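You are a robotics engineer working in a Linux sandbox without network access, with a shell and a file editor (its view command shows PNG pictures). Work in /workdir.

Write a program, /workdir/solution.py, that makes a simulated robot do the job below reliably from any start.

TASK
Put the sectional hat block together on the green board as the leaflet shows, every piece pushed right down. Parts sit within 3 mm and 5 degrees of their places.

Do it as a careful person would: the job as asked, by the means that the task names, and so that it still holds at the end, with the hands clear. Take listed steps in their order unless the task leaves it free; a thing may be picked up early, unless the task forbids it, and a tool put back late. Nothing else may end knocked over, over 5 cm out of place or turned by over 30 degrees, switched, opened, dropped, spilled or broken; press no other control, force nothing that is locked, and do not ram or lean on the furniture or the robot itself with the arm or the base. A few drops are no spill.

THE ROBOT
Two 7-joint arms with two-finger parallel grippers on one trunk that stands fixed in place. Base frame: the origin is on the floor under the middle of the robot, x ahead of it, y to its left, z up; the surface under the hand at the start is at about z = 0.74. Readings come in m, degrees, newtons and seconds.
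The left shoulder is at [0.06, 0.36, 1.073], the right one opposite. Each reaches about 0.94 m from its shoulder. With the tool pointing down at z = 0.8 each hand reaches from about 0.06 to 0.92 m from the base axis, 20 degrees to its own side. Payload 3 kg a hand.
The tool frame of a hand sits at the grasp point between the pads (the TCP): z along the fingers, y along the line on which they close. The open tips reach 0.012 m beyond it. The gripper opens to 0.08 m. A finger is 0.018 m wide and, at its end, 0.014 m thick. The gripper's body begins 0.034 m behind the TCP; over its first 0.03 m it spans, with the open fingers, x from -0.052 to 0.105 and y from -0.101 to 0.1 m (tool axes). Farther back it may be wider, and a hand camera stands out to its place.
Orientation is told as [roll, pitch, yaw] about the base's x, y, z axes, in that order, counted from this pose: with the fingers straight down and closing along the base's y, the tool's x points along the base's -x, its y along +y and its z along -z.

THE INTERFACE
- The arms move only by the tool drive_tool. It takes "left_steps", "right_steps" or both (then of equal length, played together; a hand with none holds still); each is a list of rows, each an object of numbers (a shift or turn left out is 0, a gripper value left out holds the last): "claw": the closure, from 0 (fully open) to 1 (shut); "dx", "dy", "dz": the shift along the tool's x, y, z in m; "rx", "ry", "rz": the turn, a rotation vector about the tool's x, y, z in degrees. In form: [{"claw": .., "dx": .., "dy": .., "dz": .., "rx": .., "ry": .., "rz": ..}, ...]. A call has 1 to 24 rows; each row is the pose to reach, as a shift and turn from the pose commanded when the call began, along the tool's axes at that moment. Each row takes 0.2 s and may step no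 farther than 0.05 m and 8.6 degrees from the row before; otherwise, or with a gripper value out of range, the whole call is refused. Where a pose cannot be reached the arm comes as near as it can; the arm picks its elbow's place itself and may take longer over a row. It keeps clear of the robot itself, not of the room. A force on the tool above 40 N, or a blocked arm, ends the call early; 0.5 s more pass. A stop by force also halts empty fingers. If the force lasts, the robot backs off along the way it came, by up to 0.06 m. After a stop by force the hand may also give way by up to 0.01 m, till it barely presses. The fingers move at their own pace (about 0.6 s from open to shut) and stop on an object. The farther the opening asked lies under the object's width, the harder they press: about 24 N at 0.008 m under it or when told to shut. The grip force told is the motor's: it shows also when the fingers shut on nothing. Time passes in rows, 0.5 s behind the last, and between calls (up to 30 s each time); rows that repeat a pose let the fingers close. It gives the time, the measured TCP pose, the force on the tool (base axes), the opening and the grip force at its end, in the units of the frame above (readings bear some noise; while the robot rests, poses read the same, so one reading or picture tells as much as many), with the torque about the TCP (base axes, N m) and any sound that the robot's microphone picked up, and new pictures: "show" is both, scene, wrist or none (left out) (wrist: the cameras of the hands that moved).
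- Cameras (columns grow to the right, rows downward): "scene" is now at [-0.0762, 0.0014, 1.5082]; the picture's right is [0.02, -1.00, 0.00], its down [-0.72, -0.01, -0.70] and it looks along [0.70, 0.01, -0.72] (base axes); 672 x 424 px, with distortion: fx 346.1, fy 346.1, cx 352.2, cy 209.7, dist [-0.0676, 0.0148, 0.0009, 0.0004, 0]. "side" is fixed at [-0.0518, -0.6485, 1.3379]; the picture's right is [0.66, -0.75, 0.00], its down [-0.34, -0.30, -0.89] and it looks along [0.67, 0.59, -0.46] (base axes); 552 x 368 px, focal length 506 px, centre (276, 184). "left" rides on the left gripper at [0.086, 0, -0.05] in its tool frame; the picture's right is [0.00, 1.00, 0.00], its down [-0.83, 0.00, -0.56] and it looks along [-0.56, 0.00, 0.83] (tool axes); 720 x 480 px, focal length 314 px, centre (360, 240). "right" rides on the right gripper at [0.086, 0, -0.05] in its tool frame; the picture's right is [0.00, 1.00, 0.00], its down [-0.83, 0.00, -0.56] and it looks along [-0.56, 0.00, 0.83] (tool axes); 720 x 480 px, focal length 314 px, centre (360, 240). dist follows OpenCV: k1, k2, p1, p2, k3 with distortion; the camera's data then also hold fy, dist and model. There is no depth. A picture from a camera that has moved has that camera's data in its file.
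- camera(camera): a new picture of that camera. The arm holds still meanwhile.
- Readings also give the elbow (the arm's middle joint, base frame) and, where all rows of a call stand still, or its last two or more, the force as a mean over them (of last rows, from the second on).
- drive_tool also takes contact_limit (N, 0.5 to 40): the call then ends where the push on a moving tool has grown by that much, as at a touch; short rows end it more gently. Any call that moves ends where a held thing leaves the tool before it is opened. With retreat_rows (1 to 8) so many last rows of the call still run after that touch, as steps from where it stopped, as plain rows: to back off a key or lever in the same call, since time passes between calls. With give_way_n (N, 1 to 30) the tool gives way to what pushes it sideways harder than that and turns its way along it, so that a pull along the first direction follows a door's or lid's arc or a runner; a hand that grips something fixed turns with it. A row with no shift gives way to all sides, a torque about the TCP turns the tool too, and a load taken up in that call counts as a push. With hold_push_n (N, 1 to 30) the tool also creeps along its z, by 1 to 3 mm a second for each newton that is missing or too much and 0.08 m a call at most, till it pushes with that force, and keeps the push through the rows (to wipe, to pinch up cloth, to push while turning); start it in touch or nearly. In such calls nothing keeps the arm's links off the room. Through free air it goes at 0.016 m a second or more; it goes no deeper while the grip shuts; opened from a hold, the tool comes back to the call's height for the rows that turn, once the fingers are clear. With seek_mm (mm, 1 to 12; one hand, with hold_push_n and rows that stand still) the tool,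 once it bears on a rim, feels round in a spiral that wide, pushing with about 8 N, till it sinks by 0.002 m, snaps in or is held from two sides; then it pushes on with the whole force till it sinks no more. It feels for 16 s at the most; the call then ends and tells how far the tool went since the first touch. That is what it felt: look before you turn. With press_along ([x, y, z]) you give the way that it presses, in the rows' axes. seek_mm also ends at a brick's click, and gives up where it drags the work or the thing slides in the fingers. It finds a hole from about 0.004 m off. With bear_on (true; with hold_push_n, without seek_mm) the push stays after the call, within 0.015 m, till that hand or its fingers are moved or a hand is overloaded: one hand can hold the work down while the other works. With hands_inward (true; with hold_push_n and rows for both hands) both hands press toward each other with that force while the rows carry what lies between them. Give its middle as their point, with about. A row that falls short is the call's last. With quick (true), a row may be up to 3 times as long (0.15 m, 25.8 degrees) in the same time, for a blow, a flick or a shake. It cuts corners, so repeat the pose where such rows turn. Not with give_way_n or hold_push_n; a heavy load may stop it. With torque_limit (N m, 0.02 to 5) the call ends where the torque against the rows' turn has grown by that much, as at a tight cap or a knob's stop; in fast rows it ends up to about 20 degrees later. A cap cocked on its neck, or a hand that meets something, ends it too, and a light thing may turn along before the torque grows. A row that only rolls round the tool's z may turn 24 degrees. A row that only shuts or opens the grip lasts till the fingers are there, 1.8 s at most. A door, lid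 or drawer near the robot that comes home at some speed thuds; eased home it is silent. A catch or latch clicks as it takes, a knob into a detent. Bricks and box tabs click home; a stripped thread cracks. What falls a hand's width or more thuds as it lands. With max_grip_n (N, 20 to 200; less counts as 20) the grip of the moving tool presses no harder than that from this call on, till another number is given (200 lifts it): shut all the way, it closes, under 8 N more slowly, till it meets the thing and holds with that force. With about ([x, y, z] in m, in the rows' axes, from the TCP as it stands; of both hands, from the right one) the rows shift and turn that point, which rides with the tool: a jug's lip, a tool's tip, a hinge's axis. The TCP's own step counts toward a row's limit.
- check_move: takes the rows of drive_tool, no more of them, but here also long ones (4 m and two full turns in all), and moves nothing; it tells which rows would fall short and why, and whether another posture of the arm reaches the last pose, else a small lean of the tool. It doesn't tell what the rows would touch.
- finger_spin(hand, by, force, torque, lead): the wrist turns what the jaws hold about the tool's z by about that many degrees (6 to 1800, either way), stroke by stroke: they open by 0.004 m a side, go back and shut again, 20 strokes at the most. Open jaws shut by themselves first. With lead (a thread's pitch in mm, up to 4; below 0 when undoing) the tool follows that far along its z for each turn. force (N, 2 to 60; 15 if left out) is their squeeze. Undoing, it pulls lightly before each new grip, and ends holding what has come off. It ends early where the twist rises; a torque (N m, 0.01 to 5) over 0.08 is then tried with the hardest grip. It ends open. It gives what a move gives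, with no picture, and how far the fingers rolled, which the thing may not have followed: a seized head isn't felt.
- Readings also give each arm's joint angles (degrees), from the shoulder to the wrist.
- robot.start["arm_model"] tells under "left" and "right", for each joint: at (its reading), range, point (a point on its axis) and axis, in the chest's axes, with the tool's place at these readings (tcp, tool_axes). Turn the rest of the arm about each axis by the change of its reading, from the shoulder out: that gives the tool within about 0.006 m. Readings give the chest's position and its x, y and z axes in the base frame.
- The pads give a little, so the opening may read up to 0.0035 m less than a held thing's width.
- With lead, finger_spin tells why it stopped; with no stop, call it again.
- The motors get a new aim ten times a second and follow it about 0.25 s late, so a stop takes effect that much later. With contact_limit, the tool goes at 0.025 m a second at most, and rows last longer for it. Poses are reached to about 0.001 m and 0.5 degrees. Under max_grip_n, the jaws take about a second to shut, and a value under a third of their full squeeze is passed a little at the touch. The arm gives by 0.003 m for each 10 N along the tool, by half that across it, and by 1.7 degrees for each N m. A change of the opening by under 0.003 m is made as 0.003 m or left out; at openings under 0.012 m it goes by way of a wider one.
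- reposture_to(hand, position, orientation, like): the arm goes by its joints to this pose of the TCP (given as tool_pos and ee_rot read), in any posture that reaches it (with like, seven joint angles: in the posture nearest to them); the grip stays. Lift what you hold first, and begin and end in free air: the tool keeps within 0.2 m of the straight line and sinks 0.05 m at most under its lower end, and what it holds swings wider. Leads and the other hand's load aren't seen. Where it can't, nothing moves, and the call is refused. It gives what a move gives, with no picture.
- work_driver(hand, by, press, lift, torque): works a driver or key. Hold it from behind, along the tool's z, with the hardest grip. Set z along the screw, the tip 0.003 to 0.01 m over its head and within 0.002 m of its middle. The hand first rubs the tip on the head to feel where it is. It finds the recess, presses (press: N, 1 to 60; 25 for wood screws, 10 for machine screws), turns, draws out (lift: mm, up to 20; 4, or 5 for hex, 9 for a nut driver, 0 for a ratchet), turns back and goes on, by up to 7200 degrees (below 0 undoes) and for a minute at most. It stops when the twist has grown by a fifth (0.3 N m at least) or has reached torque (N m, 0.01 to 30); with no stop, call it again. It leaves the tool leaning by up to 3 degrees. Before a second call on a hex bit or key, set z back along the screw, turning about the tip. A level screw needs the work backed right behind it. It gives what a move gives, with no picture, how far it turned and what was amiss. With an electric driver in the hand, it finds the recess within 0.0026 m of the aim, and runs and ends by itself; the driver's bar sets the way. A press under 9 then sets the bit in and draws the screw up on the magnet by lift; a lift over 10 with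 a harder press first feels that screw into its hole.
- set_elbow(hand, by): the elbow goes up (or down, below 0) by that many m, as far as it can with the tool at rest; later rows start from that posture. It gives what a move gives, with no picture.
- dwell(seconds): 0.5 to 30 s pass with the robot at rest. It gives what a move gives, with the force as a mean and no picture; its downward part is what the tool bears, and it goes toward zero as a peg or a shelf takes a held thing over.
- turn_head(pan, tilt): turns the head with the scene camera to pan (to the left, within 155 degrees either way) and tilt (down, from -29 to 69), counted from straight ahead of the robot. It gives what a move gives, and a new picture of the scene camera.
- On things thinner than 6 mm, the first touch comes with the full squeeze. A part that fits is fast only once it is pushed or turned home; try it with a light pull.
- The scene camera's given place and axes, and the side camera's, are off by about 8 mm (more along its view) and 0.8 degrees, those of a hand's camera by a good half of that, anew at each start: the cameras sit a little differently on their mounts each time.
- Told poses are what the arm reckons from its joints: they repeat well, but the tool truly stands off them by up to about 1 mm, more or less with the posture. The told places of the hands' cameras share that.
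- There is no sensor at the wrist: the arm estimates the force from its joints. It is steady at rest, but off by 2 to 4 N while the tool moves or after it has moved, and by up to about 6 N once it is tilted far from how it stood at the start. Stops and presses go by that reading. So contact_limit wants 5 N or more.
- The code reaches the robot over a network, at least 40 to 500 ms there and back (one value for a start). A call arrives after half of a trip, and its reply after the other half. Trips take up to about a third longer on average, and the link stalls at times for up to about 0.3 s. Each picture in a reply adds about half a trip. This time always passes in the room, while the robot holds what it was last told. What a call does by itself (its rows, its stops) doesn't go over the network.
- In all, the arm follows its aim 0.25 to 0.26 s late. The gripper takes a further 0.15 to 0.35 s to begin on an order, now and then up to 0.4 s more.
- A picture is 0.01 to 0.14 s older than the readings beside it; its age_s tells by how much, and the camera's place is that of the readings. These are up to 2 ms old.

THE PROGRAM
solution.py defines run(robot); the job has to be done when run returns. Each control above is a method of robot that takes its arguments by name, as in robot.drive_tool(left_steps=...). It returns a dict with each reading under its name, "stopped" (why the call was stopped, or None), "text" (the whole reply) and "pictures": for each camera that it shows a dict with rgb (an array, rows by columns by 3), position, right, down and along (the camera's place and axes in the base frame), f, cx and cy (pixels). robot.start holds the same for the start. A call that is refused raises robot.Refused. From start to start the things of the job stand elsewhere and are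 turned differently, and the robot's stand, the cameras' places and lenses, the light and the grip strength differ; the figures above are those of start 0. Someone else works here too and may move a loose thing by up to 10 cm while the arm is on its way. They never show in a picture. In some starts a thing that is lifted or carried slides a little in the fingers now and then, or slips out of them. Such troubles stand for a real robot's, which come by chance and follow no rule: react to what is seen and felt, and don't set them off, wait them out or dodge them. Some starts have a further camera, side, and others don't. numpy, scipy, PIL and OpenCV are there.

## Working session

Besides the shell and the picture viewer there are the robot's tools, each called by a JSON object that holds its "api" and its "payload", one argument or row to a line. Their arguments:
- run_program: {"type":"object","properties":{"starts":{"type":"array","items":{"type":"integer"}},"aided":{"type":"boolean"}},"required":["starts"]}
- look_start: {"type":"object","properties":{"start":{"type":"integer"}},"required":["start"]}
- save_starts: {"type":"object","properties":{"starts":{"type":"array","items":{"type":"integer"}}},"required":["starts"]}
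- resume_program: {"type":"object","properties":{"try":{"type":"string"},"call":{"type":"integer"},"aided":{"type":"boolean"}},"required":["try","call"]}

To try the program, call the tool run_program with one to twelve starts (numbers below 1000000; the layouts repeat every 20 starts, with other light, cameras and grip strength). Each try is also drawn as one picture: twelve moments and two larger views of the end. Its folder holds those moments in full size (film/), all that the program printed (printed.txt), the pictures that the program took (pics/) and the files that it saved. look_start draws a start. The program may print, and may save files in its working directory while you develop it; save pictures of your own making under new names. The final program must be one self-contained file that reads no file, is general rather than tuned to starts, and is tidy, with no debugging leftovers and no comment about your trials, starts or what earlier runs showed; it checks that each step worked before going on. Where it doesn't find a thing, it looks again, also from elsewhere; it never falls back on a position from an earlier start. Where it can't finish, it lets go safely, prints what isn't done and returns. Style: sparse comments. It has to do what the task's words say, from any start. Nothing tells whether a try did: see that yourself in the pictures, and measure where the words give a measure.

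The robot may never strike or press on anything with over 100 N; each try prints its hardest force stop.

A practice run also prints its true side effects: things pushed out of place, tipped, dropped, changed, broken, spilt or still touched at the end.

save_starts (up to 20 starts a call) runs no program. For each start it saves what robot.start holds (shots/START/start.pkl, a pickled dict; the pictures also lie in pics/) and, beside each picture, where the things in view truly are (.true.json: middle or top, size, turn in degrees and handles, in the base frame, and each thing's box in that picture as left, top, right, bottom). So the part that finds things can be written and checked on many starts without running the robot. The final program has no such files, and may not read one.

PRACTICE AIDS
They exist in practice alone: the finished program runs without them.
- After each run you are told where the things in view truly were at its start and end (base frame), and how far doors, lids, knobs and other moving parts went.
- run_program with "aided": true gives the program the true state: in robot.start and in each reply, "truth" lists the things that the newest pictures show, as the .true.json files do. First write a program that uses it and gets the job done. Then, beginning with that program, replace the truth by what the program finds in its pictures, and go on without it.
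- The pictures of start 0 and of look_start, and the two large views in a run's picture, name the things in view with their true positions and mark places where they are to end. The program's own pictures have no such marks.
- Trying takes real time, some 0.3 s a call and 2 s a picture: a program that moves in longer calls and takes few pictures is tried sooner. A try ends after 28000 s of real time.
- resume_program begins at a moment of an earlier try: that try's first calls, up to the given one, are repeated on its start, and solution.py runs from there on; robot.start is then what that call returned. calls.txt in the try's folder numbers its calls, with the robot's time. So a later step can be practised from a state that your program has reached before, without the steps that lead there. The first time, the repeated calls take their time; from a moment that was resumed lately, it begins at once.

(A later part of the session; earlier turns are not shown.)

{"api": "run_program", "payload": {
  "starts": [250,251,252,253,254,255,256,257,258,259],
  "aided": false
}}

```text
start 250: the program ran to its end; ended at 1067 s after 516 calls; force stops 1, the hardest at 40 N; side effects: none; picture: runs/073_start250/film.png
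truly, at the start (base frame, m): long brim piece middle [0.648, 0.064, 0.752], turned 1.0 degrees; short brim piece middle [0.64, 0.15, 0.752], turned 90.0 degrees; crown end piece middle [0.533, -0.335, 0.777], turned -80.0 degrees; crown side piece middle [0.719, -0.349, 0.777], turned -103.0 degrees; sizing slip middle [0.502, -0.526, 0.782], turned -68.0 degrees; long brim piece middle [0.609, 0.243, 0.752], turned 2.0 degrees; short brim piece middle [0.586, 0.334, 0.752], turned -88.0 degrees; crown end piece middle [0.629, -0.427, 0.777], turned -86.0 degrees; crown side piece middle [0.68, -0.507, 0.777], turned -69.0 degrees; sizing slip middle [0.515, -0.559, 0.782], turned -68.0 degrees; crown wedge middle [0.716, -0.596, 0.777], turned 87.0 degrees; slip holder middle [0.509, -0.542, 0.751], turned -68.0 degrees; leaflet middle [0.876, -0.42, 0.873], turned 90.0 degrees
truly, at the end (base frame, m): long brim piece middle [0.556, -0.13, 0.77], turned 90.0 degrees; short brim piece middle [0.642, -0.227, 0.77], turned -90.0 degrees; crown end piece middle [0.642, -0.189, 0.795], turned -90.0 degrees; crown side piece middle [0.595, -0.13, 0.795], turned 90.0 degrees; sizing slip middle [0.644, -0.156, 0.795], turned -90.0 degrees; long brim piece middle [0.728, -0.13, 0.77], turned -90.0 degrees; short brim piece middle [0.642, -0.033, 0.77], turned 90.0 degrees; crown end piece middle [0.642, -0.071, 0.795], turned 90.0 degrees; crown side piece middle [0.689, -0.13, 0.795], turned -90.0 degrees; sizing slip middle [0.644, -0.104, 0.795], turned 90.0 degrees; crown wedge middle [0.642, -0.13, 0.795], turned 90.0 degrees; slip holder middle [0.509, -0.542, 0.751], turned -68.0 degrees; red felt flower middle [0.555, 0.515, 0.746], turned -90.0 degrees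; yellow felt flower middle [0.555, 0.43, 0.746], turned -67.0 degrees; pink felt flower middle [0.64, 0.515, 0.746], turned -44.0 degrees; blue felt flower middle [0.64, 0.43, 0.746], turned -21.0 degrees
truly, parts that move: iron heat dial turns from 0 (shut) to 270 (open) degrees: 0 at the start, 0 to 0 on the way, 0 at the end
Looking again: the long brim piece slipped out of the fingers.
Looking again: the sizing slip slipped out of the fingers.
Looking again: the sizing slip slipped out of the fingers.
The hat block is together.

start 251: the program ran to its end; ended at 852 s after 417 calls; force stops 0; side effects: none; picture: runs/073_start251/film.png
truly, at the start (base frame, m): long brim piece middle [0.69, 0.17, 0.752], turned 0.0 degrees; short brim piece middle [0.69, 0.25, 0.752], turned 90.0 degrees; crown end piece middle [0.642, -0.231, 0.777], turned -86.0 degrees; crown side piece middle [0.777, -0.264, 0.777], turned -93.0 degrees; sizing slip middle [0.621, -0.417, 0.782], turned -82.0 degrees; long brim piece middle [0.69, 0.33, 0.752], turned 0.0 degrees; short brim piece middle [0.631, 0.414, 0.752], turned 91.0 degrees; crown end piece middle [0.498, -0.334, 0.777], turned 86.0 degrees; crown side piece middle [0.708, -0.338, 0.777], turned -155.0 degrees; sizing slip middle [0.626, -0.452, 0.782], turned -82.0 degrees; crown wedge middle [0.655, -0.521, 0.777], turned 146.0 degrees; slip holder middle [0.624, -0.434, 0.751], turned -82.0 degrees; leaflet middle [0.927, 0.193, 0.873], turned -85.0 degrees
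truly, at the end (base frame, m): long brim piece middle [0.606, -0.03, 0.77], turned 90.0 degrees; short brim piece middle [0.693, 0.067, 0.77], turned 90.0 degrees; crown end piece middle [0.692, -0.09, 0.795], turned -90.0 degrees; crown side piece middle [0.645, -0.029, 0.795], turned 90.0 degrees; sizing slip middle [0.694, -0.003, 0.795], turned 90.0 degrees; long brim piece middle [0.778, -0.03, 0.77], turned -90.0 degrees; short brim piece middle [0.692, -0.126, 0.77], turned -90.0 degrees; crown end piece middle [0.692, 0.03, 0.795], turned 90.0 degrees; crown side piece middle [0.739, -0.029, 0.795], turned -90.0 degrees; sizing slip middle [0.69, -0.057, 0.795], turned -90.0 degrees; crown wedge middle [0.693, -0.029, 0.795], turned -90.0 degrees; yellow felt flower middle [0.605, 0.53, 0.746], turned -67.0 degrees; slip holder middle [0.624, -0.434, 0.751], turned -82.0 degrees; red felt flower middle [0.605, 0.615, 0.746], turned -90.0 degrees; blue felt flower middle [0.69, 0.53, 0.746], turned -21.0 degrees
The hat block is together.

start 252: the program ran to its end; ended at 846 s after 413 calls; force stops 0; side effects: none; picture: runs/073_start252/film.png
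truly, at the start (base frame, m): long brim piece middle [0.727, 0.216, 0.752], turned 0.0 degrees; short brim piece middle [0.69, 0.3, 0.752], turned 90.0 degrees; crown end piece middle [0.616, -0.178, 0.777], turned -98.0 degrees; crown side piece middle [0.766, -0.197, 0.777], turned -120.0 degrees; sizing slip middle [0.622, -0.356, 0.782], turned -73.0 degrees; long brim piece middle [0.675, 0.386, 0.752], turned -4.0 degrees; short brim piece middle [0.731, 0.49, 0.752], turned 94.0 degrees; crown end piece middle [0.587, -0.281, 0.777], turned -92.0 degrees; crown side piece middle [0.759, -0.332, 0.777], turned -64.0 degrees; sizing slip middle [0.632, -0.391, 0.782], turned -73.0 degrees; crown wedge middle [0.774, -0.417, 0.777], turned 118.0 degrees; slip holder middle [0.627, -0.373, 0.751], turned -73.0 degrees
truly, at the end (base frame, m): long brim piece middle [0.606, 0.02, 0.77], turned 90.0 degrees; short brim piece middle [0.692, -0.077, 0.77], turned -89.0 degrees; crown end piece middle [0.692, -0.039, 0.795], turned -90.0 degrees; crown side piece middle [0.739, 0.02, 0.795], turned -90.0 degrees; sizing slip middle [0.693, 0.046, 0.795], turned 90.0 degrees; long brim piece middle [0.777, 0.02, 0.77], turned -90.0 degrees; short brim piece middle [0.692, 0.117, 0.77], turned 90.0 degrees; crown end piece middle [0.692, 0.079, 0.795], turned 90.0 degrees; crown side piece middle [0.645, 0.02, 0.795], turned 90.0 degrees; sizing slip middle [0.692, -0.007, 0.795], turned -90.0 degrees; crown wedge middle [0.692, 0.02, 0.795], turned -90.0 degrees; yellow felt flower middle [0.605, 0.58, 0.746], turned -67.0 degrees; slip holder middle [0.627, -0.373, 0.751], turned -73.0 degrees; red felt flower middle [0.605, 0.665, 0.746], turned -90.0 degrees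; blue felt flower middle [0.69, 0.58, 0.746], turned -21.0 degrees
truly, parts that move: iron heat dial turns from 0 (shut) to 270 (open) degrees: 0 at the start, 0 to 0 on the way, 0 at the end
Looking again: the long brim piece is no longer in its place.
The hat block is together.

start 253: the program ran to its end; ended at 1120 s after 483 calls; force stops 0; side effects: none; picture: runs/073_start253/film.png
truly, at the start (base frame, m): long brim piece middle [0.647, 0.215, 0.752], turned 4.0 degrees; short brim piece middle [0.69, 0.3, 0.752], turned 90.0 degrees; crown end piece middle [0.61, -0.18, 0.777], turned -89.0 degrees; crown side piece middle [0.771, -0.182, 0.777], turned -59.0 degrees; sizing slip middle [0.66, -0.376, 0.782], turned -117.0 degrees; long brim piece middle [0.69, 0.38, 0.752], turned 0.0 degrees; short brim piece middle [0.651, 0.478, 0.752], turned 81.0 degrees; crown end piece middle [0.625, -0.262, 0.777], turned 85.0 degrees; crown side piece middle [0.782, -0.423, 0.777], turned -15.0 degrees; sizing slip middle [0.644, -0.408, 0.782], turned -117.0 degrees; crown wedge middle [0.775, -0.275, 0.777], turned 26.0 degrees; slip holder middle [0.652, -0.392, 0.751], turned -117.0 degrees; leaflet middle [0.936, 0.214, 0.873], turned -88.0 degrees; leaflet middle [0.926, -0.27, 0.873], turned 90.0 degrees
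truly, at the end (base frame, m): long brim piece middle [0.606, 0.02, 0.77], turned 90.0 degrees; short brim piece middle [0.693, -0.077, 0.77], turned -90.0 degrees; crown end piece middle [0.692, -0.039, 0.795], turned -90.0 degrees; crown side piece middle [0.739, 0.02, 0.795], turned -90.0 degrees; sizing slip middle [0.693, -0.006, 0.795], turned -90.0 degrees; long brim piece middle [0.777, 0.02, 0.77], turned -90.0 degrees; short brim piece middle [0.692, 0.117, 0.77], turned 90.0 degrees; crown end piece middle [0.692, 0.079, 0.795], turned 90.0 degrees; crown side piece middle [0.645, 0.021, 0.795], turned 90.0 degrees; sizing slip middle [0.69, 0.047, 0.795], turned 90.0 degrees; crown wedge middle [0.693, 0.021, 0.795], turned 90.0 degrees; yellow felt flower middle [0.605, 0.58, 0.746], turned -67.0 degrees; slip holder middle [0.652, -0.392, 0.751], turned -117.0 degrees; red felt flower middle [0.605, 0.665, 0.746], turned -90.0 degrees; blue felt flower middle [0.69, 0.58, 0.746], turned -21.0 degrees
truly, parts that move: iron heat dial turns from 0 (shut) to 270 (open) degrees: 0 at the start, 0 to 0 on the way, 0 at the end
Looking again: the short brim piece slipped out of the fingers.
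Looking again: the short brim piece slipped out of the fingers.
Looking again: the short brim piece slipped out of the fingers.
The hat block is together.

start 254: the program ran to its end; ended at 727 s after 377 calls; force stops 0; side effects: none; picture: runs/073_start254/film.png
truly, at the start (base frame, m): long brim piece middle [0.571, 0.11, 0.752], turned 0.0 degrees; short brim piece middle [0.59, 0.2, 0.752], turned 90.0 degrees; crown end piece middle [0.538, -0.292, 0.777], turned -98.0 degrees; crown side piece middle [0.662, -0.263, 0.777], turned -88.0 degrees; sizing slip middle [0.435, -0.483, 0.782], turned -101.0 degrees; long brim piece middle [0.59, 0.28, 0.752], turned 0.0 degrees; short brim piece middle [0.553, 0.381, 0.752], turned -83.0 degrees; crown end piece middle [0.52, -0.401, 0.777], turned -91.0 degrees; crown side piece middle [0.588, -0.472, 0.777], turned -92.0 degrees; sizing slip middle [0.428, -0.518, 0.782], turned -101.0 degrees; crown wedge middle [0.644, -0.396, 0.777], turned 36.0 degrees; slip holder middle [0.431, -0.501, 0.751], turned -101.0 degrees; leaflet middle [0.826, -0.37, 0.873], turned 90.0 degrees
truly, at the end (base frame, m): long brim piece middle [0.506, -0.08, 0.77], turned 90.0 degrees; short brim piece middle [0.592, 0.017, 0.77], turned 90.0 degrees; crown end piece middle [0.592, -0.139, 0.795], turned -90.0 degrees; crown side piece middle [0.639, -0.08, 0.795], turned -90.0 degrees; sizing slip middle [0.59, -0.054, 0.795], turned 90.0 degrees; long brim piece middle [0.677, -0.08, 0.77], turned -90.0 degrees; short brim piece middle [0.592, -0.177, 0.77], turned -90.0 degrees; crown end piece middle [0.592, -0.02, 0.795], turned 90.0 degrees; crown side piece middle [0.545, -0.08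, 0.795], turned 90.0 degrees; sizing slip middle [0.592, -0.106, 0.795], turned -90.0 degrees; crown wedge middle [0.592, -0.08, 0.795], turned -90.0 degrees; slip holder middle [0.431, -0.501, 0.751], turned -101.0 degrees; yellow felt flower middle [0.505, 0.48, 0.746], turned -67.0 degrees; red felt flower middle [0.505, 0.565, 0.746], turned -90.0 degrees; blue felt flower middle [0.59, 0.48, 0.746], turned -21.0 degrees; pink felt flower middle [0.59, 0.565, 0.746], turned -44.0 degrees
Looking again: the long brim piece is no longer in its place.
The hat block is together.

start 255: the program ran to its end; ended at 808 s after 402 calls; force stops 0; side effects: none; picture: runs/073_start255/film.png
truly, at the start (base frame, m): long brim piece middle [0.733, 0.213, 0.752], turned -2.0 degrees; short brim piece middle [0.74, 0.3, 0.752], turned 90.0 degrees; crown end piece middle [0.639, -0.178, 0.777], turned -111.0 degrees; crown side piece middle [0.789, -0.177, 0.777], turned -71.0 degrees; sizing slip middle [0.715, -0.402, 0.782], turned -67.0 degrees; long brim piece middle [0.74, 0.38, 0.752], turned 0.0 degrees; short brim piece middle [0.637, 0.478, 0.752], turned 81.0 degrees; crown end piece middle [0.64, -0.287, 0.777], turned -91.0 degrees; crown side piece middle [0.825, -0.355, 0.777], turned -90.0 degrees; sizing slip middle [0.729, -0.435, 0.782], turned -67.0 degrees; crown wedge middle [0.757, -0.287, 0.777], turned -73.0 degrees; slip holder middle [0.722, -0.418, 0.751], turned -67.0 degrees
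truly, at the end (base frame, m): long brim piece middle [0.656, 0.02, 0.77], turned 90.0 degrees; short brim piece middle [0.742, -0.077, 0.77], turned -90.0 degrees; crown end piece middle [0.743, 0.079, 0.795], turned 90.0 degrees; crown side piece middle [0.695, 0.02, 0.795], turned 90.0 degrees; sizing slip middle [0.74, 0.046, 0.795], turned 90.0 degrees; long brim piece middle [0.828, 0.02, 0.77], turned -90.0 degrees; short brim piece middle [0.742, 0.117, 0.77], turned 90.0 degrees; crown end piece middle [0.742, -0.039, 0.795], turned -90.0 degrees; crown side piece middle [0.789, 0.02, 0.795], turned -90.0 degrees; sizing slip middle [0.741, -0.006, 0.795], turned -90.0 degrees; crown wedge middle [0.743, 0.02, 0.795], turned 90.0 degrees; yellow felt flower middle [0.655, 0.58, 0.746], turned -67.0 degrees; red felt flower middle [0.655, 0.665, 0.746], turned -90.0 degrees
truly, parts that move: iron heat dial turns from 0 (shut) to 270 (open) degrees: 0 at the start, 0 to 0 on the way, 0 at the end
The hat block is together.

start 256: the program ran to its end; ended at 854 s after 400 calls; force stops 0; side effects: none; picture: runs/073_start256/film.png
truly, at the start (base frame, m): long brim piece middle [0.604, 0.111, 0.752], turned 1.0 degrees; short brim piece middle [0.59, 0.2, 0.752], turned 90.0 degrees; crown end piece middle [0.491, -0.292, 0.777], turned -97.0 degrees; crown side piece middle [0.672, -0.328, 0.777], turned -110.0 degrees; sizing slip middle [0.461, -0.442, 0.782], turned -88.0 degrees; long brim piece middle [0.594, 0.296, 0.752], turned 3.0 degrees; short brim piece middle [0.63, 0.389, 0.752], turned 87.0 degrees; crown end piece middle [0.522, -0.382, 0.777], turned -90.0 degrees; crown side piece middle [0.607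, -0.496, 0.777], turned -110.0 degrees; sizing slip middle [0.462, -0.478, 0.782], turned -88.0 degrees; crown wedge middle [0.433, -0.553, 0.777], turned 3.0 degrees; slip holder middle [0.462, -0.46, 0.751], turned -88.0 degrees; leaflet middle [0.826, 0.122, 0.873], turned -88.0 degrees; leaflet middle [0.826, -0.37, 0.873], turned 90.0 degrees
truly, at the end (base frame, m): long brim piece middle [0.506, -0.08, 0.77], turned 90.0 degrees; short brim piece middle [0.592, -0.177, 0.77], turned -90.0 degrees; crown end piece middle [0.593, -0.139, 0.795], turned -90.0 degrees; crown side piece middle [0.545, -0.081, 0.795], turned 90.0 degrees; sizing slip middle [0.594, -0.054, 0.795], turned 90.0 degrees; long brim piece middle [0.678, -0.08, 0.77], turned -90.0 degrees; short brim piece middle [0.592, 0.017, 0.77], turned 90.0 degrees; crown end piece middle [0.592, -0.02, 0.795], turned 90.0 degrees; crown side piece middle [0.639, -0.081, 0.795], turned -90.0 degrees; sizing slip middle [0.594, -0.107, 0.795], turned -90.0 degrees; crown wedge middle [0.593, -0.08, 0.795], turned -90.0 degrees; slip holder middle [0.462, -0.46, 0.751], turned -88.0 degrees; yellow felt flower middle [0.505, 0.48, 0.746], turned -67.0 degrees; red felt flower middle [0.505, 0.565, 0.746], turned -90.0 degrees; blue felt flower middle [0.59, 0.48, 0.746], turned -21.0 degrees; pink felt flower middle [0.59, 0.565, 0.746], turned -44.0 degrees
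The hat block is together.

start 257: the program ran to its end; ended at 1162 s after 543 calls; force stops 0; side effects: none; picture: runs/073_start257/film.png
truly, at the start (base frame, m): long brim piece middle [0.686, 0.167, 0.752], turned 2.0 degrees; short brim piece middle [0.69, 0.25, 0.752], turned 90.0 degrees; crown end piece middle [0.597, -0.239, 0.777], turned -99.0 degrees; crown side piece middle [0.724, -0.246, 0.777], turned -73.0 degrees; sizing slip middle [0.64, -0.412, 0.782], turned -90.0 degrees; long brim piece middle [0.69, 0.33, 0.752], turned 0.0 degrees; short brim piece middle [0.668, 0.425, 0.752], turned 81.0 degrees; crown end piece middle [0.624, -0.337, 0.777], turned -99.0 degrees; crown side piece middle [0.768, -0.398, 0.777], turned -87.0 degrees; sizing slip middle [0.64, -0.448, 0.782], turned -90.0 degrees; crown wedge middle [0.505, -0.486, 0.777], turned 72.0 degrees; leaflet middle [0.925, 0.194, 0.873], turned -86.0 degrees; slip holder middle [0.64, -0.43, 0.751], turned -90.0 degrees
truly, at the end (base frame, m): long brim piece middle [0.606, -0.03, 0.77], turned 90.0 degrees; short brim piece middle [0.692, -0.127, 0.77], turned -90.0 degrees; crown end piece middle [0.692, -0.089, 0.795], turned -90.0 degrees; crown side piece middle [0.739, -0.03, 0.795], turned -90.0 degrees; sizing slip middle [0.69, -0.004, 0.795], turned 90.0 degrees; long brim piece middle [0.778, -0.03, 0.77], turned -90.0 degrees; short brim piece middle [0.692, 0.067, 0.77], turned 89.0 degrees; crown end piece middle [0.692, 0.03, 0.795], turned 90.0 degrees; crown side piece middle [0.646, -0.03, 0.795], turned 90.0 degrees; sizing slip middle [0.69, -0.056, 0.795], turned -90.0 degrees; crown wedge middle [0.693, -0.03,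 0.795], turned -90.0 degrees; yellow felt flower middle [0.605, 0.53, 0.746], turned -67.0 degrees; slip holder middle [0.64, -0.43, 0.751], turned -90.0 degrees; red felt flower middle [0.605, 0.615, 0.746], turned -90.0 degrees; blue felt flower middle [0.69, 0.53, 0.746], turned -21.0 degrees
Looking again: the long brim piece slipped out of the fingers.
Looking again: the short brim piece slipped out of the fingers.
Looking again: the crown side piece slipped out of the fingers.
Looking again: the crown side piece is no longer in its place.
Looking again: the crown wedge slipped out of the fingers.
The hat block is together.

start 258: the program ran to its end; ended at 813 s after 421 calls; force stops 0; side effects: none; picture: runs/073_start258/film.png
truly, at the start (base frame, m): long brim piece middle [0.612, 0.213, 0.752], turned -1.0 degrees; short brim piece middle [0.64, 0.3, 0.752], turned 90.0 degrees; crown end piece middle [0.567, -0.188, 0.777], turned -77.0 degrees; crown side piece middle [0.704, -0.228, 0.777], turned -68.0 degrees; sizing slip middle [0.527, -0.394, 0.782], turned -62.0 degrees; long brim piece middle [0.569, 0.397, 0.752], turned 1.0 degrees; short brim piece middle [0.602, 0.485, 0.752], turned 90.0 degrees; crown end piece middle [0.578, -0.296, 0.777], turned -85.0 degrees; crown side piece middle [0.716, -0.331, 0.777], turned -177.0 degrees; sizing slip middle [0.544, -0.426, 0.782], turned -62.0 degrees; crown wedge middle [0.713, -0.442, 0.777], turned -118.0 degrees; slip holder middle [0.536, -0.41, 0.751], turned -62.0 degrees; leaflet middle [0.876, -0.27, 0.873], turned 90.0 degrees
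truly, at the end (base frame, m): long brim piece middle [0.556, 0.02, 0.77], turned 90.0 degrees; short brim piece middle [0.642, -0.078, 0.77], turned -90.0 degrees; crown end piece middle [0.642, -0.039, 0.795], turned -90.0 degrees; crown side piece middle [0.595, 0.02, 0.795], turned 90.0 degrees; sizing slip middle [0.642, 0.047, 0.795], turned 90.0 degrees; long brim piece middle [0.728, 0.02, 0.77], turned -90.0 degrees; short brim piece middle [0.642, 0.117, 0.77], turned 90.0 degrees; crown end piece middle [0.642, 0.079, 0.795], turned 90.0 degrees; crown side piece middle [0.689, 0.02, 0.795], turned -90.0 degrees; sizing slip middle [0.642, -0.007, 0.795], turned -90.0 degrees; crown wedge middle [0.642, 0.02, 0.795], turned -90.0 degrees; slip holder middle [0.535, -0.409, 0.751], turned -61.0 degrees; yellow felt flower middle [0.555, 0.58, 0.746], turned -67.0 degrees; red felt flower middle [0.555, 0.665, 0.746], turned -90.0 degrees; blue felt flower middle [0.64, 0.58, 0.746], turned -21.0 degrees; pink felt flower middle [0.64, 0.665, 0.746], turned -44.0 degrees
truly, parts that move: iron heat dial turns from 0 (shut) to 270 (open) degrees: 0 at the start, 0 to 0 on the way, 0 at the end
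Looking again: the long brim piece slipped out of the fingers.
Looking again: the sizing slip slipped out of the fingers.
The hat block is together.

start 259: the program ran to its end; ended at 1840 s after 748 calls; force stops 1, the hardest at 40 N; side effects: none; picture: runs/073_start259/film.png
truly, at the start (base frame, m): long brim piece middle [0.698, 0.112, 0.752], turned -1.0 degrees; short brim piece middle [0.69, 0.2, 0.752], turned 90.0 degrees; crown end piece middle [0.52, -0.275, 0.777], turned -103.0 degrees; crown side piece middle [0.694, -0.338, 0.777], turned -96.0 degrees; sizing slip middle [0.615, -0.468, 0.782], turned -82.0 degrees; long brim piece middle [0.69, 0.28, 0.752], turned 0.0 degrees; short brim piece middle [0.592, 0.382, 0.752], turned 103.0 degrees; crown end piece middle [0.571, -0.384, 0.777], turned -100.0 degrees; crown side piece middle [0.664, -0.577, 0.777], turned -76.0 degrees; sizing slip middle [0.62, -0.504, 0.782], turned -82.0 degrees; crown wedge middle [0.792, -0.326, 0.777], turned 93.0 degrees; slip holder middle [0.618, -0.486, 0.751], turned -82.0 degrees
truly, at the end (base frame, m): long brim piece middle [0.606, -0.08, 0.77], turned 90.0 degrees; short brim piece middle [0.692, -0.177, 0.77], turned -90.0 degrees; crown end piece middle [0.692, -0.14, 0.795], turned -90.0 degrees; crown side piece middle [0.739, -0.08, 0.795], turned -90.0 degrees; sizing slip middle [0.694, -0.107, 0.795], turned -90.0 degrees; long brim piece middle [0.778, -0.08, 0.77], turned -90.0 degrees; short brim piece middle [0.693, 0.017, 0.77], turned 90.0 degrees; crown end piece middle [0.692, -0.021, 0.795], turned 90.0 degrees; crown side piece middle [0.645, -0.08, 0.795], turned 90.0 degrees; sizing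 slip middle [0.691, -0.054, 0.795], turned 90.0 degrees; crown wedge middle [0.691, -0.08, 0.795], turned -90.0 degrees; yellow felt flower middle [0.605, 0.48, 0.746], turned -67.0 degrees; slip holder middle [0.618, -0.486, 0.751], turned -82.0 degrees; red felt flower middle [0.605, 0.565, 0.746], turned -90.0 degrees; blue felt flower middle [0.69, 0.48, 0.746], turned -21.0 degrees; pink felt flower middle [0.69, 0.565, 0.746], turned -44.0 degrees
Looking again: the short brim piece slipped out of the fingers.
Looking again: the crown wedge slipped out of the fingers.
Looking again: the crown wedge slipped out of the fingers.
Looking again: the sizing slip slipped out of the fingers.
Looking again: the left hand did not get through: out of reach.
Looking again: the sizing slip slipped out of the fingers.
Looking again: the sizing slip slipped out of the fingers.
The hat block is together.
```

```bash
cd /workdir && head -22 solution.py; grep -n "#" solution.py | cut -c1-150; cmp solution.py final_v7.py && echo same
```

```text
"""Builds the sectional hat block on its board with two arms and their hand cameras."""
from collections import Counter, namedtuple
from contextlib import suppress
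from itertools import permutations, product

import cv2
import numpy as np
from scipy.ndimage import gaussian_filter1d
from scipy.optimize import least_squares
from scipy.spatial import ConvexHull
from scipy.spatial.transform import Rotation

TABLE_Z = 0.74
BOARD_HEIGHT = 0.018
CROWN_AXES = (0.074, 0.088)
BRIM_AXES = (0.117, 0.131)
CROWN_HEIGHT = 0.075
BRIM_HEIGHT = 0.024
SLOT_FLOOR = 0.005
FLAT = (0.006, 0.006, 0.0004, 0.1, 0.1, 5)
NUDGED = (0.003, 0.003, 0.002, 2, 2, 3)
FREE = (0.005, 0.005, 0.005, 5, 5, 5)
28:# Rigid poses are 4 x 4 matrices; lengths are in m and angles in degrees.
142:# Boxes around the hand's body, rear housing, camera and wrist, in the tool frame.
461:# The band of redness, log((R + 15) / (G + 15)) with the table as grey, that each wood shows at these levels of R.
557:# Model points with the pixels and normals at which they were found, how clearly, and the search width.
585:    # Directions are chosen so that the image normals point out of the piece.
710:            # A piece of another wood may be in front, so that counts for a little.
847:GIVE = 0.0003  # m per N along the tool
1057:            # A load may slide down in the fingers, so it gets more room over things than over the bare table.
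1155:# An ending holds a cost for each grasp; its seat is None where the piece is only set down on the table.
1157:# With a skew the hand comes askew to a piece that it cannot take square; air is the piece's pose for a handover.
1172:    # The columns are out, along, up, lean and rock.
1348:        # A hand whose camera faces the robot ends up twisted, which matters less for the one that leaves empty.
1541:            # Lifted like that, it would jam and take its holder along.
same
```

View /workdir/runs/073_start259/film.png

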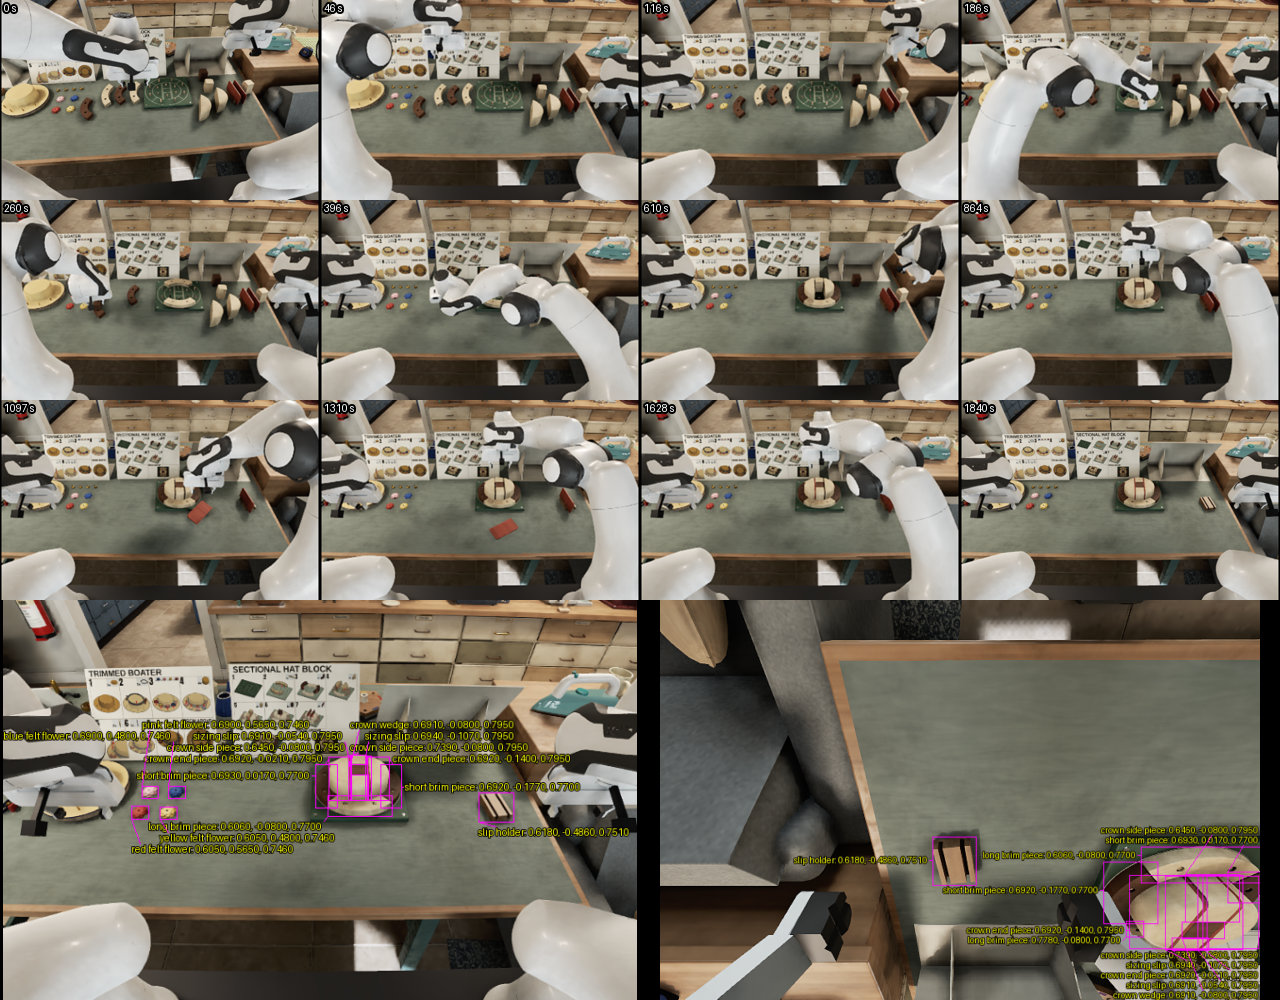

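```bash
cd /workdir; cmp solution.py runs/073_start259/solution.py && cmp solution.py runs/072_start240/solution.py && echo "same file as tried"; cat runs/07[23]_*/printed.txt | sed 's/the [a-z ]*\(piece\|wedge\|slip\) /X /' | sort | uniq -c; grep -l "slipped out" runs/07[23]_*/printed.txt; grep -l "no longer" runs/07[23]_*/printed.txt
```

```text
same file as tried
      5 Looking again: X is no longer in its place.
      1 Looking again: X sits askew in the fingers.
     20 Looking again: X slipped out of the fingers.
      1 Looking again: the left hand did not get through: out of reach.
     20 The hat block is together.
runs/072_start247/printed.txt
runs/073_start250/printed.txt
runs/073_start253/printed.txt
runs/073_start257/printed.txt
runs/073_start258/printed.txt
runs/073_start259/printed.txt
runs/072_start241/printed.txt
runs/072_start248/printed.txt
runs/073_start252/printed.txt
runs/073_start254/printed.txt
runs/073_start257/printed.txt
```

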